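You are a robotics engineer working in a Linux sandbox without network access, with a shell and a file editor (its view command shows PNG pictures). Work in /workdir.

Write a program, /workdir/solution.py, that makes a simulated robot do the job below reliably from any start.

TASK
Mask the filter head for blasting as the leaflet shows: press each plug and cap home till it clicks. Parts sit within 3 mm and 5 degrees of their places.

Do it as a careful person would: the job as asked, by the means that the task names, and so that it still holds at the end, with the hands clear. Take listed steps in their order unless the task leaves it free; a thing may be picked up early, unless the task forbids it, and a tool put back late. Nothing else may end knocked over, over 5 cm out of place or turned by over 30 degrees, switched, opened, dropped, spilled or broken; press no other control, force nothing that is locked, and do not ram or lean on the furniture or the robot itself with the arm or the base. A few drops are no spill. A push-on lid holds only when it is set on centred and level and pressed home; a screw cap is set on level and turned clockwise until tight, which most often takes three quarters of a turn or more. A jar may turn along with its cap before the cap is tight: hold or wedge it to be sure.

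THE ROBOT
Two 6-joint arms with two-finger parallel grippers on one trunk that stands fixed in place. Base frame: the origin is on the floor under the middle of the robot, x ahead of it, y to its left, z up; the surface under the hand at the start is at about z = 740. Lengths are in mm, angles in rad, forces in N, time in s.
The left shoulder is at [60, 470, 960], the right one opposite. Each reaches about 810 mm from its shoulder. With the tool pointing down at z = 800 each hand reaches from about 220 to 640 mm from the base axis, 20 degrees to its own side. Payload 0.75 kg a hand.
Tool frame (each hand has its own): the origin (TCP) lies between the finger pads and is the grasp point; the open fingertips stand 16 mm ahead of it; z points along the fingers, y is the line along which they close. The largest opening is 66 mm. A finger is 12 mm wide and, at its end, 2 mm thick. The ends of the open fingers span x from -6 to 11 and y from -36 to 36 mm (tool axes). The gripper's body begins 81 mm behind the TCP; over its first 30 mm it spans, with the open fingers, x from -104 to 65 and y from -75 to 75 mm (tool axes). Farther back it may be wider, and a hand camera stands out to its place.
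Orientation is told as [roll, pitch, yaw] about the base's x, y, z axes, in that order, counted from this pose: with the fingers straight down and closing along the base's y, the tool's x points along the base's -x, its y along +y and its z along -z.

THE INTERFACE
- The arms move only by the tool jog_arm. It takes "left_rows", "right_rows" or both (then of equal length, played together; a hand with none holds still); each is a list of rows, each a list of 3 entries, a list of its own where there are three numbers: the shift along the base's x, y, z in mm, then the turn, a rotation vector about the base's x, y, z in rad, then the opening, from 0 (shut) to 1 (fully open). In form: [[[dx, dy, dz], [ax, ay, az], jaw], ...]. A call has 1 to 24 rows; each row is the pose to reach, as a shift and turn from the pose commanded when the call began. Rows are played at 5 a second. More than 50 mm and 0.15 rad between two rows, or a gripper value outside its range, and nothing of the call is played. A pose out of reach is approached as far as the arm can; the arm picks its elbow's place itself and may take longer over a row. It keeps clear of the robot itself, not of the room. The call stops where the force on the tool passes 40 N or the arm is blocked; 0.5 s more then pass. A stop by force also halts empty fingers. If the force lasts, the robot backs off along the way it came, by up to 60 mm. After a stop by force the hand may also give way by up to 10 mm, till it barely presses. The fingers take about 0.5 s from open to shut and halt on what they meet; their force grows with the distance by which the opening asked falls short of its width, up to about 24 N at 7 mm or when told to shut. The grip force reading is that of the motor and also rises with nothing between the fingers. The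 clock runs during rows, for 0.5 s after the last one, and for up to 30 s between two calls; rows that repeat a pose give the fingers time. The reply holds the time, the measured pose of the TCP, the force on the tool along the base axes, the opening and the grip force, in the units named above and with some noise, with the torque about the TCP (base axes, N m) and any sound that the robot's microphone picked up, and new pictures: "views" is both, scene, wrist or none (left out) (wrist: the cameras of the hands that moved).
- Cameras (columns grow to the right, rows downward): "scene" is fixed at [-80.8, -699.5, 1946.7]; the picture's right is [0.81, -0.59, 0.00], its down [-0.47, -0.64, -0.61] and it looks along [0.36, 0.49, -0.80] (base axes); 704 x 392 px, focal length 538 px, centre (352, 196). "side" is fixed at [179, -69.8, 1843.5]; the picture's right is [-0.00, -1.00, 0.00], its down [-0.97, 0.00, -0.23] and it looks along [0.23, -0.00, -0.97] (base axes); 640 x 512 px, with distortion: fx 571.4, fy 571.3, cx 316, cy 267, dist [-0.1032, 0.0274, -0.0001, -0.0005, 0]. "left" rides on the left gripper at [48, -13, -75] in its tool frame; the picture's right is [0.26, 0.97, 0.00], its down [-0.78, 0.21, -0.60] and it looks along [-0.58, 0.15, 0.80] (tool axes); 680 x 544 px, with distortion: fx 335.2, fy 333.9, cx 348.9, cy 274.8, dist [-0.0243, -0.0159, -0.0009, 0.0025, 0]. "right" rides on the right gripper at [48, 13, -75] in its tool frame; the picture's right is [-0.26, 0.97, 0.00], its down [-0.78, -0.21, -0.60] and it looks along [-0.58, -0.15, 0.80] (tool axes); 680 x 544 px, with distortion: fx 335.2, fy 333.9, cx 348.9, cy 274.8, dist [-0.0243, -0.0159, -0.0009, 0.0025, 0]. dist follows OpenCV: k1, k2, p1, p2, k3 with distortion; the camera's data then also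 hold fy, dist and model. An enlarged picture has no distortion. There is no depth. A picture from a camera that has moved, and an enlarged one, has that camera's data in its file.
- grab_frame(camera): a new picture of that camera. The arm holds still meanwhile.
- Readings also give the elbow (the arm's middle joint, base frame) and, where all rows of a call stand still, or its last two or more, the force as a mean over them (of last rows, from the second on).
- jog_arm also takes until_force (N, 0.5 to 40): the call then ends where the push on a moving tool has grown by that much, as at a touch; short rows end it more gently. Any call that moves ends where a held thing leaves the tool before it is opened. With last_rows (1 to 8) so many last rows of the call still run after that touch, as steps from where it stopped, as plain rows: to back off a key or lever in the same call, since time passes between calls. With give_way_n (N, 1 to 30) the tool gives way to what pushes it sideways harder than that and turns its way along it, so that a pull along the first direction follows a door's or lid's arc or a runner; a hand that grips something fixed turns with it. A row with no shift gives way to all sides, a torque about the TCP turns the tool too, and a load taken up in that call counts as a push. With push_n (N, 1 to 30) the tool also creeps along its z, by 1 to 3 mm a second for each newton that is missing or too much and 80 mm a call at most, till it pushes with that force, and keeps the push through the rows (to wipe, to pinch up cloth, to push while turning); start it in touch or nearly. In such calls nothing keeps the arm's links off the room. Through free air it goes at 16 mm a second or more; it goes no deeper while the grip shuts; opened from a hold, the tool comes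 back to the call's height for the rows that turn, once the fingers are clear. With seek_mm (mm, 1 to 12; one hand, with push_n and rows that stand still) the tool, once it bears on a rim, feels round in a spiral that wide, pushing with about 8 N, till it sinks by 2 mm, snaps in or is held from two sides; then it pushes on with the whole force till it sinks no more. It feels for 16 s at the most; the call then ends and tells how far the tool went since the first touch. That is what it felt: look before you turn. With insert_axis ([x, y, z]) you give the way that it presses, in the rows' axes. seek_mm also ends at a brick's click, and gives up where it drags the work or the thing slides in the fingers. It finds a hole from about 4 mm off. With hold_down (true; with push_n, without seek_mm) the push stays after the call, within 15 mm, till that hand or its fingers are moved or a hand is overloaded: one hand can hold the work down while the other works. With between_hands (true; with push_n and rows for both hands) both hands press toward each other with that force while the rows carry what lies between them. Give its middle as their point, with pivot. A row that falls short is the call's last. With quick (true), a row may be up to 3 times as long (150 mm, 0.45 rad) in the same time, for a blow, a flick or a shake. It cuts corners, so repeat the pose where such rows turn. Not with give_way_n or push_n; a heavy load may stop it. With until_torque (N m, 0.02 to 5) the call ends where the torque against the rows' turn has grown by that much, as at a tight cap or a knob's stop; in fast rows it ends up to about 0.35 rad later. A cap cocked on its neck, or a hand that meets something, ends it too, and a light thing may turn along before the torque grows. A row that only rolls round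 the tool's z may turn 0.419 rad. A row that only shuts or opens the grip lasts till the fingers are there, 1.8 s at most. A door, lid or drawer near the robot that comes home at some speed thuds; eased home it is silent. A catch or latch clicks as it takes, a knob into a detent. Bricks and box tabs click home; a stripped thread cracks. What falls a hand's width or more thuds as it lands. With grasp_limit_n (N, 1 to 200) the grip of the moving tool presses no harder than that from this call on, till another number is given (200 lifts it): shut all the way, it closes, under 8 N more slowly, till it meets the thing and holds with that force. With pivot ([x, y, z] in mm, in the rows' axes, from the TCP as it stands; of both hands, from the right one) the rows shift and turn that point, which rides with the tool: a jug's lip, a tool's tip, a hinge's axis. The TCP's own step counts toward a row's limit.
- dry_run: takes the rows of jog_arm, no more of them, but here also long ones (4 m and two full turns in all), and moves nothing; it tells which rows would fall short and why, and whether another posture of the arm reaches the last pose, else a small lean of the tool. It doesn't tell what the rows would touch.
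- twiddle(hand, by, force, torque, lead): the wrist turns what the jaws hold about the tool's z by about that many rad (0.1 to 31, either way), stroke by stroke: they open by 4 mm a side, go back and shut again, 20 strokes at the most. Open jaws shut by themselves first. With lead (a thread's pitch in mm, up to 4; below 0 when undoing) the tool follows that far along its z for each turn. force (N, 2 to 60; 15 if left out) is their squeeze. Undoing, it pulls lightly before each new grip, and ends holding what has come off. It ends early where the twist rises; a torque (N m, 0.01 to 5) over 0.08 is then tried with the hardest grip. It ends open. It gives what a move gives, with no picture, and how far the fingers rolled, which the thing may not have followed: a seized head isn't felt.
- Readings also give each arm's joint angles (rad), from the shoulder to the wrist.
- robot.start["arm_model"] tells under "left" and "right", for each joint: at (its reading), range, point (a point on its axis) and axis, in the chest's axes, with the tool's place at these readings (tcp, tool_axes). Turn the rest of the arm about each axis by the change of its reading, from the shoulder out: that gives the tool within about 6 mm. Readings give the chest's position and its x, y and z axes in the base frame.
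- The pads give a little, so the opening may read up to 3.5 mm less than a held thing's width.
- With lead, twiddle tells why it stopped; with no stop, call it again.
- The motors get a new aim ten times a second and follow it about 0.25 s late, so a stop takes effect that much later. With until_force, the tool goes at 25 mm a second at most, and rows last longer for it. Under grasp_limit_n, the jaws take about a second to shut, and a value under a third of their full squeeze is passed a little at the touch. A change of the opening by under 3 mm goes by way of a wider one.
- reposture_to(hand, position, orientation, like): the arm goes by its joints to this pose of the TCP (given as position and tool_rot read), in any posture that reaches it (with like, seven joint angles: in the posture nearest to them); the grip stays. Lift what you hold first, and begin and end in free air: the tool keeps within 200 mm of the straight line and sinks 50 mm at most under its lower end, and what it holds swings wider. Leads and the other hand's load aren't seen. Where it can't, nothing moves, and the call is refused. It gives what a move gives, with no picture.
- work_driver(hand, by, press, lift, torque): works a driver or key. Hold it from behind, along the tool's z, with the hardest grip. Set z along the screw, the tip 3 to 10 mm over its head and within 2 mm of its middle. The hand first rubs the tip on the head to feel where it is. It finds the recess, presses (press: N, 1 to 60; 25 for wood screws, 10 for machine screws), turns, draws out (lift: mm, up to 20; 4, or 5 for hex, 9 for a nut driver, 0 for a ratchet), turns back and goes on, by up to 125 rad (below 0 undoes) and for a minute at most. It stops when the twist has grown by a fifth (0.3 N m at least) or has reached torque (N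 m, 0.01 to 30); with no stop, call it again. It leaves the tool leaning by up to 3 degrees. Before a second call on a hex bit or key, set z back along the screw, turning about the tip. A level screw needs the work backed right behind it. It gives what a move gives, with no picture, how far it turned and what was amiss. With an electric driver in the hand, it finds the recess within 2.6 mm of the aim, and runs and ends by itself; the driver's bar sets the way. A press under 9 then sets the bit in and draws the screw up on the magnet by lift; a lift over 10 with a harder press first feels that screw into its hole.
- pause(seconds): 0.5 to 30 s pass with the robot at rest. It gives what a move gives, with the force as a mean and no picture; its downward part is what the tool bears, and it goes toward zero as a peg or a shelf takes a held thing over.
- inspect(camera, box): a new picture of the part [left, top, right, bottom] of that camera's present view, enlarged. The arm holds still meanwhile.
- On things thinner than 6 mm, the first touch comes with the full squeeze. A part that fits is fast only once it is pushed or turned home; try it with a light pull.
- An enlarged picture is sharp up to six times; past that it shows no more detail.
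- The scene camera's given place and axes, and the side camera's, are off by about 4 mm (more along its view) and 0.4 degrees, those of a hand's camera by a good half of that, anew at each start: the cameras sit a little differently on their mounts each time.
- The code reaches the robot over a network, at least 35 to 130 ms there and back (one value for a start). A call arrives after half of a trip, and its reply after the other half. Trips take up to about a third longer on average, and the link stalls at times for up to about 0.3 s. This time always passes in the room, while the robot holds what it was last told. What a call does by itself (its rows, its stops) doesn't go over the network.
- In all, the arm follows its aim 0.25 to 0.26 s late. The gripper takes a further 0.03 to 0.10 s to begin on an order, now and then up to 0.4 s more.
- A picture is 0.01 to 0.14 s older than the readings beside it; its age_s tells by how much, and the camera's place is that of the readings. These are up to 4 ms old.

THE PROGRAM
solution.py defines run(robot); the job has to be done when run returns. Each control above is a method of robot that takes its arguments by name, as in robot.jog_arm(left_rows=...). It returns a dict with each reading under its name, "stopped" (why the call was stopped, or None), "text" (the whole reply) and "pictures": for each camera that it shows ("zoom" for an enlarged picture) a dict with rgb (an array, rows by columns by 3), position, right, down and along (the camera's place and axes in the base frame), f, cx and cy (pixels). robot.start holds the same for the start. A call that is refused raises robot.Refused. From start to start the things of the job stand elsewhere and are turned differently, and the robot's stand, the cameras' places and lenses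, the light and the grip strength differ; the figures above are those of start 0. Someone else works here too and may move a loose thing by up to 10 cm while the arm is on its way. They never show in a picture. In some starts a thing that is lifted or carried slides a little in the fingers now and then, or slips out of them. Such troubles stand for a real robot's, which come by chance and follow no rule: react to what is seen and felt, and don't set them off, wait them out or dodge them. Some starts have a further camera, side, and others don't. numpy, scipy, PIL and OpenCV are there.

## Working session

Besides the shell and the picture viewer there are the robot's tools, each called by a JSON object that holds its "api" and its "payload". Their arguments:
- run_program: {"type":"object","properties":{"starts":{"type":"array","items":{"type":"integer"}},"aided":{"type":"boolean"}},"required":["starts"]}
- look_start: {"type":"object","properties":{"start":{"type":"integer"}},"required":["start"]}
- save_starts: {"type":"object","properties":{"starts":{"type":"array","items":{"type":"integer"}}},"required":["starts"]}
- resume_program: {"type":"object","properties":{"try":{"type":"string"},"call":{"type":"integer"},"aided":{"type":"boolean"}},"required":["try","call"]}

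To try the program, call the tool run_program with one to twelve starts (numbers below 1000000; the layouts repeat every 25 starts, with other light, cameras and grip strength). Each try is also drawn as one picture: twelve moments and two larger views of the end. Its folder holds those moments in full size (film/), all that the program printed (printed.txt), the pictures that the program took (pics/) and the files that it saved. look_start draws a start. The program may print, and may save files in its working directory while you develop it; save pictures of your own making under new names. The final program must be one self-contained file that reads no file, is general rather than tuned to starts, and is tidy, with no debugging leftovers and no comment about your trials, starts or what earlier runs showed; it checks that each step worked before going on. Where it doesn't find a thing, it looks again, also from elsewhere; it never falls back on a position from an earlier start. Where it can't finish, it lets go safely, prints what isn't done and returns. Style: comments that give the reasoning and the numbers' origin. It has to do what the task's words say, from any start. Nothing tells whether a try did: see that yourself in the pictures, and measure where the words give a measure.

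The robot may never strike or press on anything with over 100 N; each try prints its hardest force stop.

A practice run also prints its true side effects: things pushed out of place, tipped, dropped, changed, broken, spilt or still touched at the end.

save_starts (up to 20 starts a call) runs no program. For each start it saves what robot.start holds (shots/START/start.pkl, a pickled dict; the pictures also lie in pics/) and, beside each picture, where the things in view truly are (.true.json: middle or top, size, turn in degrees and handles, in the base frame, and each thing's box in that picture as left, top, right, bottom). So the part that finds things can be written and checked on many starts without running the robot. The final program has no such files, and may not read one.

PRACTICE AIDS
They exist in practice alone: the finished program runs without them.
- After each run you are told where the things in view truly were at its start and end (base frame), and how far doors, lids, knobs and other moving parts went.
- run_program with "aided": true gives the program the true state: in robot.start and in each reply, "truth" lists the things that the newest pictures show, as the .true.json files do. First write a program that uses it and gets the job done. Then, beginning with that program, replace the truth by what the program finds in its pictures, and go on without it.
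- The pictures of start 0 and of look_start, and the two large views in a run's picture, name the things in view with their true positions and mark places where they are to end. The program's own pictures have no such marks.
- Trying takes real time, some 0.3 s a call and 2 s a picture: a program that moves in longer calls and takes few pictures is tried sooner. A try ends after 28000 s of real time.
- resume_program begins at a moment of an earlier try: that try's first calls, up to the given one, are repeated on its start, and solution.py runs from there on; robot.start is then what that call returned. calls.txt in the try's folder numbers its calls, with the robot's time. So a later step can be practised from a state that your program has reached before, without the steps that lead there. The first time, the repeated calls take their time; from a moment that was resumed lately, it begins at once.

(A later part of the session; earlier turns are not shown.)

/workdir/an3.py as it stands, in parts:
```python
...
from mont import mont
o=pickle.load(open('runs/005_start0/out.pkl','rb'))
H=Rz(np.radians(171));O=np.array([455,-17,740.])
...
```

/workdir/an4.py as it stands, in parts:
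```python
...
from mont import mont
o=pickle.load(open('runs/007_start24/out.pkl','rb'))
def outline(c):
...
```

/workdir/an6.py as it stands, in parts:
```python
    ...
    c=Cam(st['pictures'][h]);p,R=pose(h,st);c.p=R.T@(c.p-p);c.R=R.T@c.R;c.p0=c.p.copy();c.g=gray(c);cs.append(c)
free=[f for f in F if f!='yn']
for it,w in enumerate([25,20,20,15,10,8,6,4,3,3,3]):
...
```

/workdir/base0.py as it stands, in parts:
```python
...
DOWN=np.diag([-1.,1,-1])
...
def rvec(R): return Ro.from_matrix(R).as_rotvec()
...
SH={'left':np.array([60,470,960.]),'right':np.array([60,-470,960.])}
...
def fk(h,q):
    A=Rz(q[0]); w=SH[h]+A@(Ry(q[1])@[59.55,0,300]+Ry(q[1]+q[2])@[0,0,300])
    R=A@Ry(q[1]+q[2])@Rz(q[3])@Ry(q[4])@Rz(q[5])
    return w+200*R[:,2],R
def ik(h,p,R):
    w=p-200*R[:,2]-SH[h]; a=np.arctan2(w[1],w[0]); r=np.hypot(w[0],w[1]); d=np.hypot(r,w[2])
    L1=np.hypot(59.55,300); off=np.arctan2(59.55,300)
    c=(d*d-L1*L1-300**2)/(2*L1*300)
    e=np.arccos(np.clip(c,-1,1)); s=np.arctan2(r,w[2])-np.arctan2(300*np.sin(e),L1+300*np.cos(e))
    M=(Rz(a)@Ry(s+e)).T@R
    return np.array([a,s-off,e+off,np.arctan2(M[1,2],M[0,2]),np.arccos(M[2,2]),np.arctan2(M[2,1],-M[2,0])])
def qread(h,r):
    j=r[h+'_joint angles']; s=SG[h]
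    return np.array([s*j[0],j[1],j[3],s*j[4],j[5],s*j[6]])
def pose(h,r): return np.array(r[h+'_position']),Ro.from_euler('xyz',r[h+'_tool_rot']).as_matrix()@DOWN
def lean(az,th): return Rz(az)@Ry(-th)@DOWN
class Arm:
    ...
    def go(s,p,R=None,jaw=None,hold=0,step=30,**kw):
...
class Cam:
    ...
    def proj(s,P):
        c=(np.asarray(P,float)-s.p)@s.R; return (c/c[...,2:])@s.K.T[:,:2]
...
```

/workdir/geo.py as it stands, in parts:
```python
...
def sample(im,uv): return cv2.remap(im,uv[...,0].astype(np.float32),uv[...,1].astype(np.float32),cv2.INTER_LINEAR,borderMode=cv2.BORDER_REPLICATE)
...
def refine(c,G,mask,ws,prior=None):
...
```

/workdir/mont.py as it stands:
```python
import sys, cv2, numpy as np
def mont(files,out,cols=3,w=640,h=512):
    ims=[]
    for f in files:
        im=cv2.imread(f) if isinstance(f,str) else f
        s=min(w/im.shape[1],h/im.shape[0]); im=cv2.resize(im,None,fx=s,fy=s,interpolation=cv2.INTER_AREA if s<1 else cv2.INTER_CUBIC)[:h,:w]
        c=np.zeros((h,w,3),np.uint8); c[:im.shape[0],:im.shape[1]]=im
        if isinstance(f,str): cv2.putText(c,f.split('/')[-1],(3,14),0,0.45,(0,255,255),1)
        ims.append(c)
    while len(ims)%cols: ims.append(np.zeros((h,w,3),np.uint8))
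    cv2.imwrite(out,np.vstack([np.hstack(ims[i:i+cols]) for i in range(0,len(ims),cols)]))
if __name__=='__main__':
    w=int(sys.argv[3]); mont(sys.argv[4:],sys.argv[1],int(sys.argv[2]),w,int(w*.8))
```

{"api": "run_program", "payload": {"starts": [0], "aided": true}}

```text
start 0: the program ran to its end; ended at 11 s after 11 calls; force stops 0; side effects: none; picture: runs/008_start0/film.png
truly, at the start (base frame, mm): filter head middle [455.0, -17.0, 761.0], turned 171.0 degrees; yellow spigot cap middle [586.0, -255.0, 750.0], turned 173.0 degrees; blue masking plug middle [548.0, 365.0, 756.0], turned 63.0 degrees; blue masking plug middle [360.0, 178.0, 756.0], turned -175.0 degrees; green masking plug middle [377.0, 285.0, 756.0], turned -27.0 degrees; green masking plug middle [637.0, 336.0, 756.0], turned -76.0 degrees; green masking plug middle [673.0, 257.0, 756.0], turned 12.0 degrees; orange masking plug middle [619.0, -91.0, 756.0], turned -23.0 degrees; orange masking plug middle [670.0, 116.0, 756.0], turned 106.0 degrees; red stud cap middle [517.0, -142.0, 752.0], turned 88.0 degrees; red stud cap middle [470.0, -519.0, 752.0], turned 52.0 degrees; red stud cap middle [555.0, -418.0, 752.0], turned -112.0 degrees; red stud cap middle [417.0, -260.0, 752.0], turned -158.0 degrees; plug block middle [536.0, 232.0, 749.0], turned -90.0 degrees
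truly, at the end (base frame, mm): filter head middle [455.0, -17.0, 761.0], turned 171.0 degrees; yellow spigot cap middle [586.0, -255.0, 750.0], turned 173.0 degrees; blue masking plug middle [548.0, 365.0, 756.0], turned 63.0 degrees; blue masking plug middle [360.0, 178.0, 756.0], turned -175.0 degrees; green masking plug middle [377.0, 285.0, 756.0], turned -27.0 degrees; green masking plug middle [637.0, 336.0, 756.0], turned -76.0 degrees; green masking plug middle [673.0, 257.0, 756.0], turned 12.0 degrees; orange masking plug middle [619.0, -91.0, 756.0], turned -23.0 degrees; orange masking plug middle [670.0, 116.0, 756.0], turned 106.0 degrees; red stud cap middle [517.0, -142.0, 752.0], turned 88.0 degrees; red stud cap middle [470.0, -519.0, 752.0], turned 52.0 degrees; red stud cap middle [555.0, -418.0, 752.0], turned -112.0 degrees; red stud cap middle [417.0, -260.0, 752.0], turned -158.0 degrees; plug block middle [536.0, 232.0, 749.0], turned -90.0 degrees
```

```bash
cd /workdir; cat > an7.py <<'E'
exec(open('geo.py').read())
from mont import mont
import glob
o=pickle.load(open(sorted(glob.glob('runs/*/out.pkl'))[-1],'rb'));ims=[]
for name in 'ab':
  for k in range(3):
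    d,p,R,w=o[name+str(k)];c=Cam(d);c.p=R.T@(c.p-p);c.R=R.T@c.R;print(c.p,w)
    st,x0,z0,g=(.5,-125,-220,20) if name=='a' else (.16,-40,-55,10)
    U,Z=np.meshgrid(x0+st*np.arange(500),z0+st*np.arange(500));P=np.dstack([U,0*U,Z] if k==1 else [0*U+4,U,Z]);im=sample(c.rgb[...,::-1],c.proj(P));im=np.clip((im-20.)*2.6,0,255).astype(np.uint8)
    for v in range(-220,130,g):
        if 0<=(v-x0)/st<500: im[::4,int((v-x0)/st)]=(0,255,255) if v else (0,0,255)
        if 0<=(v-z0)/st<500: im[int((v-z0)/st),::4]=(0,255,255) if v else (0,0,255)
    ims.append(im)
mont(ims,'v/m.png',3,500,500)
E
python3 an7.py
```

```text
[-651.91   49.29 -108.77] 13.5
[-623.67  191.23 -109.72] 13.5
[-582.99  289.34 -114.47] 13.5
[-651.91   49.29 -108.77] 13.5
[-623.67  191.23 -109.72] 13.5
[-582.99  289.34 -114.47] 13.5
```

View /workdir/v/m.png

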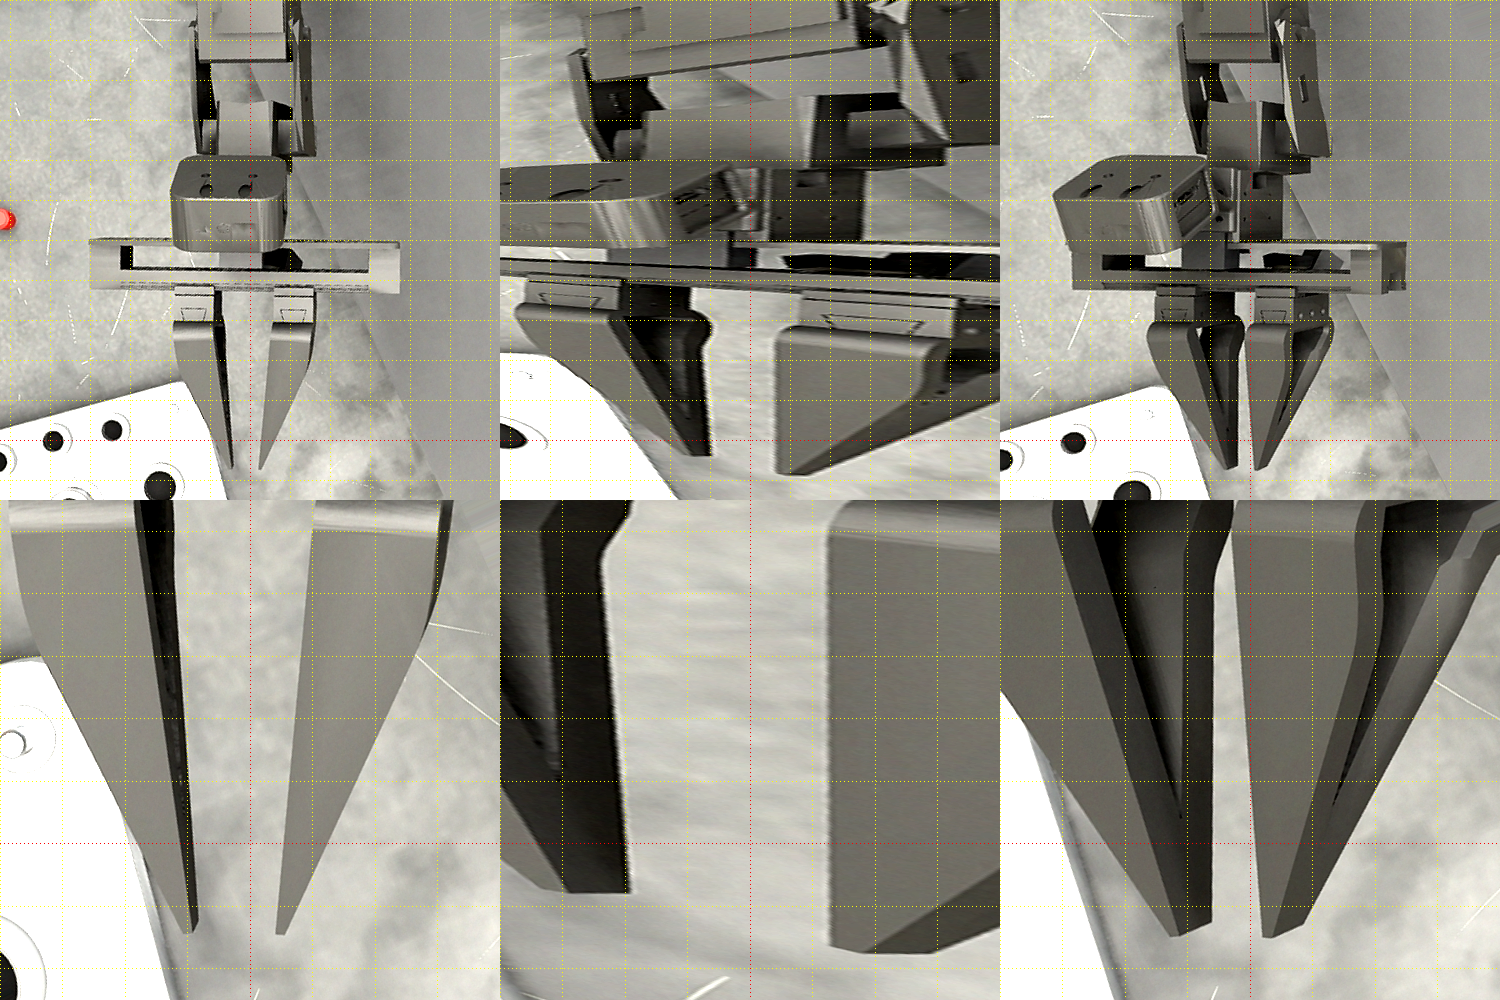

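```bash
cd /workdir; sed -i "s/if f!='yn'/if f not in('yn','y0')/" an6.py; python3 an6.py; cat base0.py > solution.py; cat >> solution.py <<'E'
def play(A,qs):
    ps=[fk(A.h,q) for q in qs]
    rows=[[(p-A.p).tolist(),rvec(R@A.R.T).tolist(),A.jaw] for p,R in ps]
    A.r=A.robot.jog_arm(**{A.h+'_rows':rows}); A.p,A.R=ps[-1]
    return ik(A.h,*pose(A.h,A.r))
def run(robot):
    R=Arm(robot,'right'); L=Arm(robot,'left')
    for A,y in ((L,450),(R,-400)):
        A.r=robot.reposture_to(hand=A.h,position=[330,y,1030],orientation=[0,0,0]); A.p=np.array([330,y,1030.]); A.R=DOWN.copy()
    rng=np.random.default_rng(0); A=R; log=[]
    back=np.array([20,-30,25,30,30,40])/1000
    for (rad,th,az,off) in [(450,25,20,30),(600,30,30,0),(722,40,20,10)]:
        az=np.radians(az); P=SH[A.h]+[rad*np.cos(az),rad*np.sin(az),-130]; M=lean(az+np.radians(off),np.radians(th))
        for name in ['int','ilc','ilc2','dith','dith2']:
            E=[]
            for trial in range(3):
                T=P+rng.uniform(-3,3,3); A.go(T+[-20,0,50],M); A.go(T); qt=ik(A.h,T,M); qc=qt.copy(); q=ik(A.h,*pose(A.h,A.r)); e=[]
                for k in range(6):
                    qc=qc+(qt-q)*(1 if k<2 else .7)
                    seq={'int':[0],'ilc':[1,1,0,0],'ilc2':[1,1,.66,.33,0,0],'dith':[1,-1,.8,-.7,.6,-.5,.4,-.3,.2,-.1,0],'dith2':[.6,.6,-.5,-.5,.4,.4,-.3,-.3,.2,.2,-.1,-.1,0]}[name]
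                    q=play(A,[qc+s*back for s in seq]); p,Rm=pose(A.h,A.r); e.append([np.hypot(*(p-T)[:2]),abs(p-T)[2],np.degrees(np.linalg.norm(rvec(Rm@M.T)))]); log.append((rad,name,k,qt,qc,q))
                E.append(e)
            E=np.array(E); print(rad,name,'xy',E[:,:,0].mean(0),'z',E[:,2:,1].mean().round(2),'deg',E[:,2:,2].mean().round(2))
    pickle.dump(log,open('out.pkl','wb'))
E
```

```text
{'zt': 16.029, 'xf': -1.483, 'kf': 0.355, 'xn': 8.478, 'kn': 0.191, 't0': 1.835, 'kt': 0.463, 'y0': 0.0, 'ky': 0.096, 'yn': 0.0} 0.9474489795918367 0.9920918367346939
[ 0.    0.01 -0.  ] [1.94 1.53 2.03] [5.97 4.01 5.22]
```

{"api": "run_program", "payload": {"starts": [0], "aided": true}}

```text
start 0: the program ran to its end; ended at 617 s after 362 calls; force stops 0; side effects: none; picture: runs/009_start0/film.png
truly, at the start (base frame, mm): filter head middle [455.0, -17.0, 761.0], turned 171.0 degrees; yellow spigot cap middle [586.0, -255.0, 750.0], turned 173.0 degrees; blue masking plug middle [548.0, 365.0, 756.0], turned 63.0 degrees; blue masking plug middle [360.0, 178.0, 756.0], turned -175.0 degrees; green masking plug middle [377.0, 285.0, 756.0], turned -27.0 degrees; green masking plug middle [637.0, 336.0, 756.0], turned -76.0 degrees; green masking plug middle [673.0, 257.0, 756.0], turned 12.0 degrees; orange masking plug middle [619.0, -91.0, 756.0], turned -23.0 degrees; orange masking plug middle [670.0, 116.0, 756.0], turned 106.0 degrees; red stud cap middle [517.0, -142.0, 752.0], turned 88.0 degrees; red stud cap middle [470.0, -519.0, 752.0], turned 52.0 degrees; red stud cap middle [555.0, -418.0, 752.0], turned -112.0 degrees; red stud cap middle [417.0, -260.0, 752.0], turned -158.0 degrees; plug block middle [536.0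, 232.0, 749.0], turned -90.0 degrees
truly, at the end (base frame, mm): filter head middle [455.0, -17.0, 761.0], turned 171.0 degrees; yellow spigot cap middle [586.0, -255.0, 750.0], turned 173.0 degrees; blue masking plug middle [548.0, 365.0, 756.0], turned 63.0 degrees; blue masking plug middle [360.0, 178.0, 756.0], turned -175.0 degrees; green masking plug middle [377.0, 285.0, 756.0], turned -27.0 degrees; green masking plug middle [637.0, 336.0, 756.0], turned -76.0 degrees; green masking plug middle [673.0, 257.0, 756.0], turned 12.0 degrees; orange masking plug middle [619.0, -91.0, 756.0], turned -23.0 degrees; orange masking plug middle [670.0, 116.0, 756.0], turned 106.0 degrees; red stud cap middle [517.0, -142.0, 752.0], turned 88.0 degrees; red stud cap middle [470.0, -519.0, 752.0], turned 52.0 degrees; red stud cap middle [555.0, -418.0, 752.0], turned -112.0 degrees; red stud cap middle [417.0, -260.0, 752.0], turned -158.0 degrees; leaflet middle [818.0, 20.0, 873.0], turned -90.0 degrees; masking tape middle [840.0, -550.0, 752.0], turned -90.0 degrees; plug block middle [536.0, 232.0, 749.0], turned -90.0 degrees
450 int xy [0.86 2.24 2.36 1.35 1.   1.36] z 0.97 deg 0.34
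450 ilc xy [0.86 0.68 0.57 0.44 0.41 0.48] z 0.39 deg 0.21
450 ilc2 xy [1.36 0.74 0.67 0.59 0.38 0.88] z 0.37 deg 0.27
450 dith xy [4.49 0.56 0.88 0.83 1.01 1.32] z 0.73 deg 0.34
450 dith2 xy [4.81 0.9  0.83 0.67 0.84 0.95] z 0.82 deg 0.31
600 int xy [1.16 1.12 1.07 1.22 1.28 0.72] z 1.85 deg 0.26
600 ilc xy [1.54 0.73 1.04 0.98 1.05 1.  ] z 0.91 deg 0.23
600 ilc2 xy [1.12 0.99 2.07 1.5  0.84 0.8 ] z 1.08 deg 0.34
600 dith xy [4.4  1.54 1.3  1.05 0.57 1.21] z 0.91 deg 0.36
600 dith2 xy [4.46 0.72 1.43 1.44 1.29 1.6 ] z 0.84 deg 0.38
722 int xy [1.53 2.13 1.2  2.   1.45 1.49] z 4.57 deg 0.52
722 ilc xy [0.77 0.89 1.03 1.15 1.4  1.24] z 2.55 deg 0.33
722 ilc2 xy [1.45 0.65 0.67 0.84 0.42 0.97] z 1.42 deg 0.34
722 dith xy [3.41 1.81 0.57 1.26 1.47 1.19] z 1.85 deg 0.29
722 dith2 xy [2.52 1.07 1.86 1.57 0.61 1.12] z 3.02 deg 0.42
```

```bash
cd /workdir
cat > an8.py <<'E'
exec(open('base0.py').read())
import os,json
log=pickle.load(open('runs/006_start0/out.pkl','rb'))[:466]
def jac(h,q):
    p,R=fk(h,q);J=[]
    for j in range(6):
        p2,R2=fk(h,q+1e-5*np.eye(6)[j]);J.append(np.r_[(p2-p)/1000,rvec(R2@R.T)]/1e-5)
    return np.array(J).T
D=[];Tq=[];X=[];S=[];prev=None
for h,tag,p,R,r in log:
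    if h+'_mean force' not in r: continue
    q=qread(h,r);qc=ik(h,p,R);D.append(q-qc);Tq.append(jac(h,q).T@np.r_[r[h+'_mean force'],r[h+'_wrist_torque']]);X.append([np.hypot(*(p-SH[h])[:2]),tag=='rnd',h=='left']);S.append(np.sign(qc-prev)*(abs(qc-prev)>.05) if prev is not None else 0*q);prev=qc
D,Tq,X,S=map(np.array,(D,Tq,X,S))
for j in range(6):
    o=''
    for lo,hi,l in((300,480,0),(480,640,0),(640,800,0),(300,480,1),(480,640,1)):
        m=(X[:,0]>lo)&(X[:,0]<hi)&(X[:,2]==l);k,b=np.polyfit(D[m,j],Tq[m,j],1);mm=m&(X[:,1]>0)
        o+=' | k%4.0f z%3.0f +%3.0f -%3.0f'%(k,-1000*b/k,1000*D[mm&(S[:,j]>0),j].mean(),1000*D[mm&(S[:,j]<0),j].mean())
    print(j,o)
H={}
for s in sorted(int(x) for x in os.listdir('shots')):
    st=pickle.load(open(f'shots/{s}/start.pkl','rb'))
    for k,c in st['pictures'].items():
        rgb=c['rgb'].astype(np.float32);hsv=cv2.cvtColor(rgb/255,cv2.COLOR_RGB2HSV)
        for t in json.load(open(f'shots/{s}/pics/000_{k}.true.json'))['things']:
            n=t['name'].split()[0]
            if 'box' in t:
                l,tp,r,b=t['box'];x=hsv[tp:b+1,l:r+1].reshape(-1,3)
                if n in('red','orange','yellow','green','blue'): x=x[x[:,1]*x[:,2]>.6*(x[:,1]*x[:,2]).max()]
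                elif n in('filter','plug'): x=x[x[:,2]>.8*np.percentile(x[:,2],90)]
                else: continue
                if len(x)>15: H.setdefault((n,'hand' if k in('left','right') else k),[]).append(np.median(np.column_stack([(x[:,0]+60)%360-60,100*x[:,1:]]),0))
for k in sorted(H): print(k,np.round(np.percentile(H[k],[0,3,50,97,100],axis=0).T).astype(int).tolist())
E
python3 an8.py
```

```text
0  | k  33 z  1 + -3 -  6 | k  46 z  1 + -2 -  3 | k  66 z  1 + -1 -  2 | k  36 z  1 + -3 -  4 | k  12 z -3 + -2 -  2
1  | k  63 z 12 +  7 - 29 | k  73 z 19 + 14 - 41 | k  61 z 24 + 12 - 47 | k  45 z 11 +  6 - 28 | k  73 z 16 +  8 - 34
2  | k 204 z  6 + -0 - 16 | k 156 z  5 + -6 - 11 | k  21 z -1 +  0 - 18 | k 183 z  8 +  1 - 15 | k 171 z  9 +  3 - 15
3  | k  10 z -1 + -4 -  1 | k   5 z -5 + -3 - -2 | k   7 z -5 + -4 - -1 | k   4 z  2 + -2 -  2 | k  10 z -1 + -2 -  1
4  | k  56 z -1 + -3 -  2 | k  81 z  2 +  2 -  8 | k  90 z  6 + -0 -  6 | k  34 z  2 + -2 -  5 | k 117 z  3 +  0 -  4
5  | k   6 z -1 + -6 -  3 | k   9 z -0 + -4 - 10 | k   8 z -1 + -5 -  7 | k  10 z  2 + -5 -  6 | k   6 z  2 + -1 -  8Traceback (most recent call last):
  File "/workdir/an8.py", line 29, in <module>
    if n in('red','orange','yellow','green','blue'): x=x[x[:,1]*x[:,2]>.6*(x[:,1]*x[:,2]).max()]
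                                                                          ~~~~~~~~~~~~~~~~~~~^^
    return umr_maximum(a, axis, None, out, keepdims, initial, where)
ValueError: zero-size array to reduction operation maximum which has no identity
```

```bash
cd /workdir; sed -i "s/x=hsv\[tp:b+1,l:r+1\].reshape(-1,3)/x=hsv[max(tp,0):b+1,max(l,0):r+1].reshape(-1,3)\n                if len(x)<4: continue/" an8.py; python3 an8.py | tail -n +7
```

```text
('blue', 'hand') [[43, 220, 221, 223, 225], [9, 56, 66, 74, 75], [45, 50, 65, 81, 86]]
('blue', 'scene') [[220, 220, 221, 223, 223], [51, 54, 64, 72, 73], [39, 50, 64, 81, 85]]
('blue', 'side') [[219, 220, 221, 223, 224], [52, 53, 63, 70, 72], [47, 50, 66, 81, 83]]
('filter', 'hand') [[0, 22, 52, 229, 245], [1, 1, 5, 14, 17], [46, 56, 71, 86, 100]]
('filter', 'scene') [[-12, 10, 56, 225, 240], [1, 1, 4, 15, 16], [56, 58, 73, 93, 95]]
('filter', 'side') [[0, 5, 52, 228, 252], [1, 2, 4, 11, 14], [53, 61, 77, 93, 96]]
('green', 'hand') [[1, 123, 131, 138, 221], [43, 46, 54, 60, 72], [35, 40, 53, 67, 78]]
('green', 'scene') [[26, 121, 131, 139, 142], [39, 42, 50, 61, 84], [32, 37, 53, 69, 81]]
('green', 'side') [[110, 123, 131, 140, 142], [36, 43, 51, 57, 60], [36, 42, 54, 68, 72]]
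('orange', 'hand') [[5, 23, 25, 30, 206], [6, 54, 77, 82, 85], [27, 53, 74, 89, 97]]
('orange', 'scene') [[22, 23, 25, 27, 29], [58, 60, 73, 83, 85], [50, 52, 69, 83, 88]]
('orange', 'side') [[23, 24, 26, 28, 29], [60, 61, 69, 77, 84], [57, 59, 76, 88, 89]]
('plug', 'hand') [[0, 0, 52, 150, 228], [0, 0, 8, 19, 22], [29, 32, 94, 100, 100]]
('plug', 'scene') [[0, 0, 50, 145, 216], [0, 0, 7, 17, 21], [83, 87, 97, 100, 100]]
('plug', 'side') [[0, 19, 54, 160, 187], [0, 0, 7, 15, 17], [51, 81, 94, 100, 100]]
('red', 'hand') [[0, 1, 3, 111, 223], [4, 11, 70, 77, 83], [22, 33, 78, 93, 100]]
('red', 'scene') [[-1, 1, 3, 5, 5], [55, 58, 65, 73, 78], [44, 53, 76, 89, 92]]
('red', 'side') [[0, 0, 3, 5, 6], [55, 58, 65, 70, 76], [35, 52, 75, 88, 93]]
('yellow', 'hand') [[2, 17, 49, 193, 223], [5, 56, 77, 85, 89], [27, 40, 94, 100, 100]]
('yellow', 'scene') [[45, 45, 49, 56, 60], [59, 61, 74, 82, 82], [77, 82, 95, 100, 100]]
('yellow', 'side') [[46, 46, 49, 58, 59], [55, 59, 71, 80, 83], [72, 81, 92, 100, 100]]
```

```bash
cd /workdir; mkdir -p src; cat > src/p1_geom.py <<'E'
"""Mask the filter head as the leaflet shows.

Order: the yellow spigot cap, 2 blue, 3 green and 2 orange plugs, 4 red stud caps.

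The fixed cameras tell roughly where things are. The arms' readings are some
millimetres and degrees off, so every grasp and insertion is aimed with the hand's
camera: models of the part and of the head are laid onto the edges in its pictures.
Lengths are in mm, angles in rad, poses are 4 x 4 matrices.
"""
from dataclasses import dataclass

import cv2
import numpy as np
from scipy.optimize import linear_sum_assignment
from scipy.spatial.transform import Rotation

BENCH = 740.0  # height of the work surface, from the robot's description
UP = np.array([0.0, 0.0, 1.0])
DOWN = np.diag([-1.0, 1.0, -1.0])  # the tool's axes at roll = pitch = yaw = 0
DEG = np.pi / 180
inv, norm = np.linalg.inv, np.linalg.norm


# ---------------------------------------------------------------- geometry

def turn(vector):
    return cv2.Rodrigues(np.asarray(vector, float))[0]


def turn_of(matrix):
    return Rotation.from_matrix(matrix[:3, :3]).as_rotvec()


def unit(v):
    return v / np.maximum(norm(v, axis=-1, keepdims=True), 1e-12)


def angle(a, b):
    return np.arctan2(norm(np.cross(a, b)), np.dot(a, b))


def between(a, b):
    """The smallest turn that takes direction a to direction b."""
    axis = np.cross(a, b)
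    if norm(axis) < 1e-9:
        axis = np.cross(a, [0.6, 0.8, 0.0])
    return turn(unit(axis) * angle(a, b))


def frame(origin=(0, 0, 0), axes=np.eye(3)):
    pose = np.eye(4)
    pose[:3, :3], pose[:3, 3] = axes, origin
    return pose


def place(pose, points):
    return np.asarray(points, float) @ pose[:3, :3].T + pose[:3, 3]


def shifted(pose, shift):
    return frame(pose[:3, 3] + shift, pose[:3, :3])


def ring(count):
    a = np.arange(count) * 2 * np.pi / count
    return np.column_stack([np.cos(a), np.sin(a), np.zeros(count)])


# ---------------------------------------------------------------- the things
# Sizes are measured in enlarged pictures. The head's frame lies on the bench under
# its spigot, x along its length, y toward the row of three ports.

PLATE = (122.0, 78.0, 18.0, 22.0)  # half length, half width, corner radius, height
BLOCK = (103.5, 61.0, 1.0, 18.0)  # the white plug block, likewise
LEAFLET = (210.0, 96.0, 265.0)  # half width, how far its top leans back, height
PORT_TOP, SPIGOT_TOP, STUD_TOP = 35.0, 41.0, 43.0


@dataclass(frozen=True, eq=False)
class Kind:
    """A sort of part. Its frame lies in the middle of its foot, z along its axis."""
    name: str
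    hues: tuple  # range of its colour, in degrees
    profile: tuple  # convex pieces, each as (height, radius) pairs
    grip_z: float  # how far down it the fingertips reach
    seats: tuple  # its places on the head
    entry_z: float  # height of its foot in the head's frame where it starts to engage
    home_z: float  # and where it is home
    port: tuple = ()  # a plug's port: inner and outer radius

    @property
    def height(self):
        return self.profile[-1][-1][0]

    @property
    def radius(self):
        return max(r for piece in self.profile for _, r in piece)

    @property
    def grip_width(self):
        return 2 * self.profile[-1][0][1]


def plug(shank, flange, knob):
    return (((0, shank - 1.7), (1.7, shank), (11, shank)),
            ((11, flange), (14, flange)),
            ((14, knob), (31, knob), (32, knob - 1)))


def cap(radius, height):
    return (((0, radius), (height - 2, radius), (height, radius - 2)),)


YELLOW = Kind("yellow spigot cap", (38, 75), cap(23.5, 21), 5, ((0, 0),), SPIGOT_TOP, 26)
BLUE = Kind("blue plug", (195, 250), plug(12.7, 17.5, 10.6), 17,
            ((74, 0), (-74, 0)), PORT_TOP, 24, (12.85, 18.65))
GREEN = Kind("green plug", (95, 170), plug(8.15, 12.5, 7.8), 17,
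             ((48, 54), (0, 58), (-48, 54)), PORT_TOP, 24, (8.35, 13.65))
ORANGE = Kind("orange plug", (14, 38), plug(5.2, 9.5, 6.3), 17,
              ((30, -55), (-30, -55)), PORT_TOP, 24, (5.35, 10.6))
RED = Kind("red stud cap", (-20, 14), cap(8, 24), 9,
           ((102, 58), (102, -58), (-102, 58), (-102, -58)), STUD_TOP, 25)
KINDS = (YELLOW, BLUE, GREEN, ORANGE, RED)  # in the leaflet's order


@dataclass(eq=False)
class Part:
    kind: Kind
    pose: np.ndarray
    failures: int = 0

    @property
    def middle(self):
        return place(self.pose, UP * self.kind.height / 2)

    @property
    def tilt(self):
        return angle(self.pose[:3, 2], UP)


def rounded_rectangle(half_x, half_y, corner, step):
    """Points on the outline and their outward normals."""
    points, normals = [], []
    for n in ring(4 * max(1, round(corner / 2))):
        points.append(n * corner + np.sign(n.round(6)) * [half_x - corner, half_y - corner, 0])
        normals.append(n)
    for side in (1, -1):
        for x in np.arange(corner - half_x, half_x - corner, step):
            points.append([x, side * half_y, 0])
            normals.append([0, side, 0])
        for y in np.arange(corner - half_y, half_y - corner, step):
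            points.append([side * half_x, y, 0])
            normals.append([side, 0, 0])
    return np.array(points, float), np.array(normals, float)


def finger(opening, side, back):
    """Corners of a finger's section `back` mm behind its tip, in the tool's frame.

    In order: inner far, inner near (the camera's side), outer near, outer far.
    The slopes are read from the fingers' outline in the hand cameras.
    """
    far, near = -1.5 - 0.355 * back, 8.5 + 0.191 * back
    inner, outer = opening / 2 + 0.096 * back, opening / 2 + 1.8 + 0.463 * back
    return np.array([[x, side * y, 16 - back] for x, y in
                     ((far, inner), (near, inner), (near, outer), (far, outer))])


E
cat > src/p2_vision.py <<'E'
# ---------------------------------------------------------------- pictures

def disc(radius):
    return cv2.getStructuringElement(cv2.MORPH_ELLIPSE, (2 * radius + 1,) * 2)


def grown(mask, radius):
    return cv2.dilate(mask.astype(np.uint8), disc(radius)) > 0


def sample(image, uv):
    uv = uv.astype(np.float32)
    return cv2.remap(image, uv[..., 0], uv[..., 1], cv2.INTER_LINEAR,
                     borderMode=cv2.BORDER_REPLICATE)


def directions(image, faint):
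    """The way to the brighter side at each pixel, of length 1 on any clear edge."""
    slope = np.dstack([cv2.Sobel(image, cv2.CV_32F, 1, 0), cv2.Sobel(image, cv2.CV_32F, 0, 1)]) / 8
    return slope / np.sqrt((slope ** 2).sum(2, keepdims=True) + np.float32(faint ** 2))


class Picture:
    """An undistorted, white-balanced picture and its camera's pose."""

    def __init__(self, data):
        self.lens = np.array([[data["f"], 0, data["cx"]],
                              [0, data.get("fy", data["f"]), data["cy"]], [0, 0, 1.0]])
        u, _, v = np.linalg.svd(np.column_stack([data["right"], data["down"], data["along"]]))
        self.pose = frame(data["position"], u @ v)
        rgb = np.asarray(data["rgb"], np.float32)
        self.size = np.array(rgb.shape[1::-1])
        shown = np.pad(np.ones(self.size[::-1] - 2, np.float32), 1)
        if "dist" in data:
            rgb, shown = (cv2.undistort(a, self.lens, np.array(data["dist"], float))
                          for a in (rgb, shown))
        self.hidden = grown(shown < 0.99, 2)  # where an edge tells nothing
        rgb = cv2.GaussianBlur(rgb, (0, 0), 0.7)
        # Bench, head and wall are grey, so the tint of the duller pixels is the camera's.
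        some = rgb[::4, ::4].reshape(-1, 3)
        some = some[(some.min(1) > 50) & (some.max(1) < 245) & (some.min(1) > 0.72 * some.max(1))]
        if len(some) > 200:
            rgb /= np.median(some / some.mean(1, keepdims=True), 0)
        self.grey = rgb.mean(2) / 255
        hue, saturation, value = cv2.split(cv2.cvtColor(rgb / 255, cv2.COLOR_RGB2HSV))
        self.hue = (hue + 60) % 360 - 60
        self.chroma = saturation * value
        self.coloured = (saturation > 0.3) & (self.chroma > 0.06)  # grey things stay under 0.22

    @property
    def eye(self):
        return self.pose[:3, 3]

    def depth(self, points):
        return (points - self.eye) @ self.pose[:3, 2]

    def pixels(self, points):
        c = (points - self.eye) @ self.pose[:3, :3]
        return c[..., :2] / np.maximum(c[..., 2:], 1.0) * self.lens.diagonal()[:2] + self.lens[:2, 2]

    def ray(self, uv):
        return unit(self.pose[:3, :3] @ inv(self.lens) @ [uv[0], uv[1], 1.0])

    def on_level(self, uv, z):
        ray = self.ray(uv)
        return self.eye + ray * (z - self.eye[2]) / min(ray[2], -0.02)

    def shows(self, uv):
        u, v = np.clip(np.round(uv), 0, self.size - 1).astype(int).T
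        return ~self.hidden[v, u]

    def cover(self, pieces):
        """The pixels covered by convex bodies, each given by its corners."""
        mask = np.zeros(self.grey.shape, np.uint8)
        for corners in pieces:
            if self.depth(corners).min() > 2:
                uv = np.round(self.pixels(corners) * 8).astype(np.int32)
                cv2.fillConvexPoly(mask, cv2.convexHull(uv), 1, shift=3)
        return mask > 0

    def patches(self, kind):
        return self.coloured & (self.hue >= kind.hues[0]) & (self.hue < kind.hues[1])

    def silhouette(self, kind):
        """1 on parts of this kind, 0 elsewhere, graded at the rim for sub-pixel edges."""
        mask = self.patches(kind)
        chroma = self.chroma * grown(mask, 2) * (mask | ~self.coloured)
        graded = chroma / np.maximum(cv2.dilate(chroma, disc(2)), 0.06)
        return cv2.GaussianBlur(np.where(grown(~mask, 2), graded, 1).astype(np.float32), (0, 0), 0.7)


# ---------------------------------------------------------------- laying models onto edges

def project_edges(pic, points, normals):
    """Pixels of edge points and the picture's normals there.

    Each edge is given by a tangent-free normal: that of the plane through the eye
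    and the edge, pointing to the edge's brighter side.
    """
    return pic.pixels(points), unit(normals @ pic.pose[:3, :2])


def find_edges(image, uv, across, signed, reach, faint):
    """Offset in pixels from each point to the likeliest edge, and how clear that is."""
    steps = np.arange(-reach - 1, reach + 1.01, 0.5 if reach < 8 else 1.0)
    line = uv[:, None] + steps[:, None] * across[:, None]
    along = across[:, None, ::-1] * [1, -1]
    profile = sum(sample(image, line + k * along) for k in (-1.5, 0, 1.5)) / 3
    slope = np.gradient(profile, steps, axis=1)
    slope = np.where(signed[:, None], np.maximum(slope, 0), abs(slope))
    before, here, after = slope[:, :-2], slope[:, 1:-1], slope[:, 2:]
    merit = ((here > before) & (here >= after)) * np.sqrt(here) * np.exp(-(steps[1:-1] / reach) ** 2)
    best = np.arange(len(uv)), merit.argmax(1)
    fine = 0.5 * (before - after)[best] / np.minimum((before - 2 * here + after)[best], -1e-9)
    clear = here[best] ** 2 * (merit[best] > 0)
    offset = steps[1:-1][best[1]] + np.clip(fine, -1, 1) * (steps[1] - steps[0])
    return offset, clear / (clear + faint ** 2)


@dataclass
class Fit:
    pose: np.ndarray
    hits: float = 0.0  # how many of the model's points lie on an edge
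    share: float = 0.0  # the same, as a share of those in view


def align(pic, image, edges, pose, reaches, spread, faint, guess=None, near=1.0):
    """Move `pose` until the model's edges lie on the image's (robust Gauss-Newton).

    edges(eye) gives the points, tangents and signedness of the edges seen from `eye`,
    in the model's frame; walking along a tangent, the brighter side is on the left.
    `spread` (mm, rad) is how far the pose may be from `guess`; `reaches` are the
    search widths in pixels, round by round.
    """
    guess = pose if guess is None else guess
    prior = np.repeat(np.asarray(spread, float), 3) ** -2
    fit = Fit(pose)
    for reach in reaches:
        points, tangents, signed = edges(place(inv(pose), pic.eye))
        points = place(pose, points)
        seen = (pic.depth(points) > 10) & pic.shows(pic.pixels(points))
        if seen.sum() < 12:
            return Fit(pose)
        points, signed = points[seen], signed[seen]
        # The plane through the eye and an edge: only motion along its normal shows.
        normals = np.cross(tangents[seen] @ pose[:3, :3].T, points - pic.eye)
        normals /= np.maximum(norm(normals @ pic.pose[:3, :2], axis=1, keepdims=True), 1e-9)
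        offset, clear = find_edges(image, pic.pixels(points), normals @ pic.pose[:3, :2],
                                   signed, reach, faint)
        gain = normals * (pic.lens[0, 0] / pic.depth(points))[:, None]
        rows = np.hstack([gain, np.cross(points - pose[:3, 3], gain)])
        astray = np.r_[pose[:3, 3] - guess[:3, 3], turn_of(pose[:3, :3] @ guess[:3, :3].T)]
        step, noise = np.zeros(6), max(1.0, 0.3 * reach)
        for scale in (1.0, 0.6, 0.4, 0.3, 0.3):
            weight = clear / (1 + ((offset - rows @ step) / (scale * reach)) ** 2) ** 2 / noise ** 2
            step = np.linalg.solve(rows.T @ (weight[:, None] * rows) + np.diag(prior),
                                   rows.T @ (weight * offset) - prior * astray)
        pose = frame(pose[:3, 3] + step[:3], turn(step[3:]) @ pose[:3, :3])
        hits = float(clear @ (abs(offset - rows @ step) < near))
        fit = Fit(pose, hits, hits / len(points))
    return fit


def finger_edges(opening):
    """The open fingers' outline near their tips, as the hand's camera sees it."""
    points, tangents = [], []
    for side in (1, -1):
        tip = finger(opening, side, 0)
        corners = [finger(opening, side, 40)[0], *tip[:3], finger(opening, side, 30)[2]]
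        for a, b, count in zip(corners, corners[1:], (20, 8, 1, 20)):
            points += list(np.linspace(a, b, count + 2)[1:-1])
            tangents += [side * (b - a)] * count
    return lambda eye: (np.array(points), np.array(tangents), np.ones(len(points), bool))


# ---------------------------------------------------------------- seeing the head

PLATE_OUTLINE = rounded_rectangle(*PLATE[:3], step=5)


def head_edges(eye):
    """The head's edges that can be seen from `eye`."""
    found, posts = [], []

    def add(points, outward, brighter, keep=None):
        """brighter: 1 inside the edge, -1 outside, 0 either (on bright metal)."""
        keep = slice(None) if keep is None else keep
        tangents = np.cross(UP, outward) * (brighter or 1)
        found.append((points[keep], tangents[keep], np.full(len(points), brighter != 0)[keep]))

    def circle(xy, radius, z, brighter, front=False):
        outward = ring(4 * int(np.clip(radius, 6, 14)))
        points = np.array([*xy, z]) + radius * outward
        add(points, outward, brighter, ((eye - points) * outward).sum(1) > 0 if front else None)

    def post(xy, radius, top, brighter):
        circle(xy, radius, top, brighter)
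        circle(xy, radius, PLATE[3], -1, front=True)
        posts.append((xy, radius, top))

    for kind in (BLUE, GREEN, ORANGE):
        for xy in kind.seats:
            circle(xy, kind.port[0], PORT_TOP, -1)
            post(xy, kind.port[1], PORT_TOP, 1)
    post((0, 0), 26, 26, 0)  # the spigot's collar, then its face and its bore
    circle((0, 0), 17.2, SPIGOT_TOP, 0)
    circle((0, 0), 11.9, SPIGOT_TOP, -1)
    posts.append(((0, 0), 19, SPIGOT_TOP - 2))
    for xy in RED.seats:
        post(xy, 9, 25, 0)  # a stud's washer, then its tip
        circle(xy, 2.9, STUD_TOP, 1)
        posts.append((xy, 3.6, STUD_TOP - 1))
    # The plate's edge has a 1 mm chamfer: its lower line shows where it faces the eye.
    outline, outward = PLATE_OUTLINE
    points = outline + UP * (PLATE[3] - 1) - 0.2 * outward
    away = ((eye - points) * (outward + UP)).sum(1) < 0
    add(points + away[:, None] * (UP - outward), outward, 1)

    points, tangents, signed = (np.concatenate(a) for a in zip(*found))
    sight, seen = eye - points, np.ones(len(points), bool)
    for xy, radius, top in posts:
        to_post, below = xy - points[:, :2], np.maximum(top - points[:, 2], 0) / sight[:, 2]
        t = np.clip((to_post * sight[:, :2]).sum(1) / (sight[:, :2] ** 2).sum(1), 0, below)
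        seen &= (below <= 0) | (norm(to_post - t[:, None] * sight[:, :2], axis=1) > radius - 0.02)
    return points[seen], tangents[seen], signed[seen]


def follow_head(pic, pose, reaches=(10, 10, 7, 5, 3, 2, 2)):
    """Fit the head from a pose that is right within a few pixels."""
    hidden = pic.hidden
    pic.hidden = hidden | grown(pic.coloured, 3)  # parts hide what lies behind them
    fit = align(pic, pic.grey, head_edges, pose, reaches, (30, 0.2), faint=0.008)
    pic.hidden = hidden
    return fit


def search_head(pic, pose, around, reach=110):
    """Fit the head from a rough pose: slide its edges over the picture, then refine.

    It is also tried a little nearer, farther and turned about the point `around`.
    """
    shrink, margin = 3, reach // 3
    field = directions(pic.grey, 0.008) * ~(pic.hidden | grown(pic.coloured, 3))[..., None]
    field = cv2.GaussianBlur(field, (0, 0), 3.5)[::shrink, ::shrink]
    field = np.pad(field, ((2 * margin,) * 2, (2 * margin,) * 2, (0, 0)))
    sight, tries = unit(around - pic.eye), []
    for nearer in (-0.12, -0.06, 0, 0.06, 0.12):
        for yaw in (-0.14, -0.07, 0, 0.07, 0.14):
            pivot = around + sight * nearer * min(norm(around - pic.eye), 200)
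            trial = frame(pivot, turn(UP * yaw)) @ frame(-around) @ pose
            points, tangents, signed = head_edges(place(inv(trial), pic.eye))
            points = place(trial, points)
            across = unit(np.cross(tangents @ trial[:3, :3].T, points - pic.eye) @ pic.pose[:3, :2])
            stamp = np.zeros(field[2 * margin:, 2 * margin:].shape, np.float32)
            u, v = np.round(pic.pixels(points) / shrink).astype(int).T + margin
            keep = signed & (u >= 0) & (v >= 0) & (u < stamp.shape[1]) & (v < stamp.shape[0])
            stamp[v[keep], u[keep]] = across[keep]
            _, score, _, at = cv2.minMaxLoc(cv2.matchTemplate(field, stamp, cv2.TM_CCORR))
            uv = pic.pixels(pivot)
            swing = between(pic.ray(uv), pic.ray(uv + shrink * (np.array(at) - margin)))
            tries.append((score, shifted(trial, (swing - np.eye(3)) @ (pivot - pic.eye))))
    tries.sort(key=lambda t: -t[0])
    fits = [follow_head(pic, trial, (16, 16, 12, 10, 8, 6, 4, 3, 2, 2)) for _, trial in tries[:5]]
    return max(fits, key=lambda fit: fit.hits)


# ---------------------------------------------------------------- seeing a part

RING = ring(48)


def pieces_of(kind):
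    return [np.vstack([RING * r + UP * z for z, r in piece]) for piece in kind.profile]


def part_edges(kind):
    """A part's outline: the hulls of its pieces, less what lies inside another piece."""
    pieces, spacing = pieces_of(kind), (kind.height + 2 * kind.radius) / 70

    def edges(eye):
        view = between(UP, UP * kind.height / 2 - eye)

        def flat(points):
            c = (points - eye) @ view
            return (norm(eye) * c[:, :2] / c[:, 2:]).astype(np.float32)

        hulls = [piece[cv2.convexHull(flat(piece), returnPoints=False)[::-1, 0]] for piece in pieces]
        points, tangents = [], []
        for hull in hulls:
            sides = np.roll(hull, -1, 0) - hull
            lengths = norm(np.roll(flat(hull), -1, 0) - flat(hull), axis=1)
            ends = np.cumsum(lengths)
            s = np.arange(spacing / 2, ends[-1], spacing)
            i = np.minimum(np.searchsorted(ends, s), len(ends) - 1)
            mine = hull[i] + sides[i] * (1 - (ends[i] - s) / lengths[i])[:, None]
            free = np.ones(len(mine), bool)
            for other in (flat(h) for h in hulls if h is not hull):
                outward = unit((np.roll(other, -1, 0) - other)[:, ::-1] * [-1, 1])
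                free &= (flat(mine) @ outward.T - (other * outward).sum(1)).max(1) > 0.15
            points.append(mine[free])
            tangents.append(sides[i][free])
        points = np.vstack(points)
        return points, np.vstack(tangents), np.ones(len(points), bool)

    return edges


def follow_part(pic, kind, poses, spread, reach=4.0):
    """The best fit of a part's outline, from each of `poses`, `reach` mm off at most."""
    image, edges, fits = pic.silhouette(kind), part_edges(kind), []
    for pose in poses:
        scale = pic.lens[0, 0] / max(pic.depth(pose[:3, 3]), 40)  # pixels per mm
        reaches = np.maximum(scale * np.r_[reach * np.array([1, 1, 0.7, 0.5]), 1.4, 1, 0.7, 0.7], 2)
        # The knobs' flutes are 0.5 mm deep, so an outline is good to half of that.
        fits.append(align(pic, image, edges, pose, reaches, spread, 0.08, near=max(0.8, 0.3 * scale)))
    return max(fits, key=lambda fit: fit.hits * fit.share)


E
python3 - <<'E'
s=open('/workdir/src/p2_vision.py').read()
a=s.index('def project_edges');b=s.index('def find_edges')
open('/workdir/src/p2_vision.py','w').write(s[:a]+s[b:])
E
cat > t1.py <<'E'
import pickle,time,os
exec(open('src/p1_geom.py').read()+open('src/p2_vision.py').read())
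np.set_printoptions(precision=2,suppress=True,linewidth=200)
o=pickle.load(open('runs/005_start0/out.pkl','rb'));H=frame([455,-17,740],turn(UP*171*DEG));rng=np.random.default_rng(0)
for k in ['scene','side0']+['w%d'%i for i in range(7)]:
    pic=Picture(o[k]);t=time.time();f=search_head(pic,H,place(H,[0,0,35]));t=time.time()-t
    ok=0
    for i in range(5):
        g=search_head(pic,frame(H[:3,3]+rng.normal(0,8,3),turn(rng.normal(0,.05,3))@H[:3,:3]),place(H,[0,0,35]));ok+=norm(g.pose-f.pose)<.3
    print(k,f.pose[:3,3],round(f.hits),round(f.share,2),round(t,2),ok)
o=pickle.load(open('runs/007_start24/out.pkl','rb'))
for k,K in(('g10',GREEN),('b10',BLUE),('y10',YELLOW),('r10',RED)):
    pic=Picture(o[k]);v,u=np.nonzero(pic.patches(K));p=pic.on_level([u.mean(),v.mean()],740+K.height*.6)-UP*K.height*.6;t=time.time()
    f=follow_part(pic,K,[frame(p)],(10,.1));print(k,f.pose[:3,3],f.pose[:3,2],f.hits,f.share,time.time()-t)
D=[]
for s in sorted(int(x) for x in os.listdir('shots')):
  st=pickle.load(open(f'shots/{s}/start.pkl','rb'))
  for h in ['right','left']:
    pic=Picture(st['pictures'][h]);T=frame(st[h+'_position'],Rotation.from_euler('xyz',st[h+'_tool_rot']).as_matrix()@DOWN);pic.pose=inv(T)@pic.pose
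    im=np.minimum(pic.grey,.33)
    f=max((align(pic,im,finger_edges(66),frame(d),(14,10,6,4,2,2),(3,.002),.01,guess=np.eye(4)) for d in 3*ring(5).tolist()*1 and np.vstack([3*ring(5),[0,0,0]])),key=lambda f:f.hits);D.append([*f.pose[:3,3],f.share])
D=np.array(D);print(D.std(0),np.sort(D[:,3])[:10])
E
python3 t1.py
```

```text
scene [454.63 -17.83 746.93] 1303 0.94 0.61 5
side0 [451.58 -18.28 742.62] 881 0.94 0.55 5
w0 [451.56 -16.01 739.59] 795 0.6 0.61 4
w1 [452.6  -17.61 739.67] 905 0.67 0.61 5
w2 [454.78 -19.84 740.07] 1098 0.81 0.61 5
w3 [455.2  -15.9  740.64] 835 0.62 0.63 5
w4 [452.21 -20.15 738.7 ] 745 0.55 0.65 5
w5 [450.13 -14.61 738.81] 676 0.51 0.65 3
w6 [450.14 -14.63 739.51] 473 0.42 0.57 2
g10 [376.2  158.74 739.78] [0.07 0.03 1.  ] 88.88876342773438 0.8546996483435998 0.015088796615600586
b10 [362.12 365.26 739.85] [0.06 0.04 1.  ] 101.59902954101562 0.8991064561151825 0.015125036239624023
y10 [ 436.95 -174.2   740.25] [ 0.02 -0.01  1.  ] 156.06626892089844 0.9234690468692215 0.011520624160766602
r10 [ 351.55 -226.78  739.99] [ 0.02 -0.01  1.  ] 103.68972778320312 0.8862369896000267 0.011902570724487305
[1.93 1.53 2.04 0.07] [0.67 0.72 0.74 0.77 0.77 0.77 0.77 0.79 0.81 0.82]
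```

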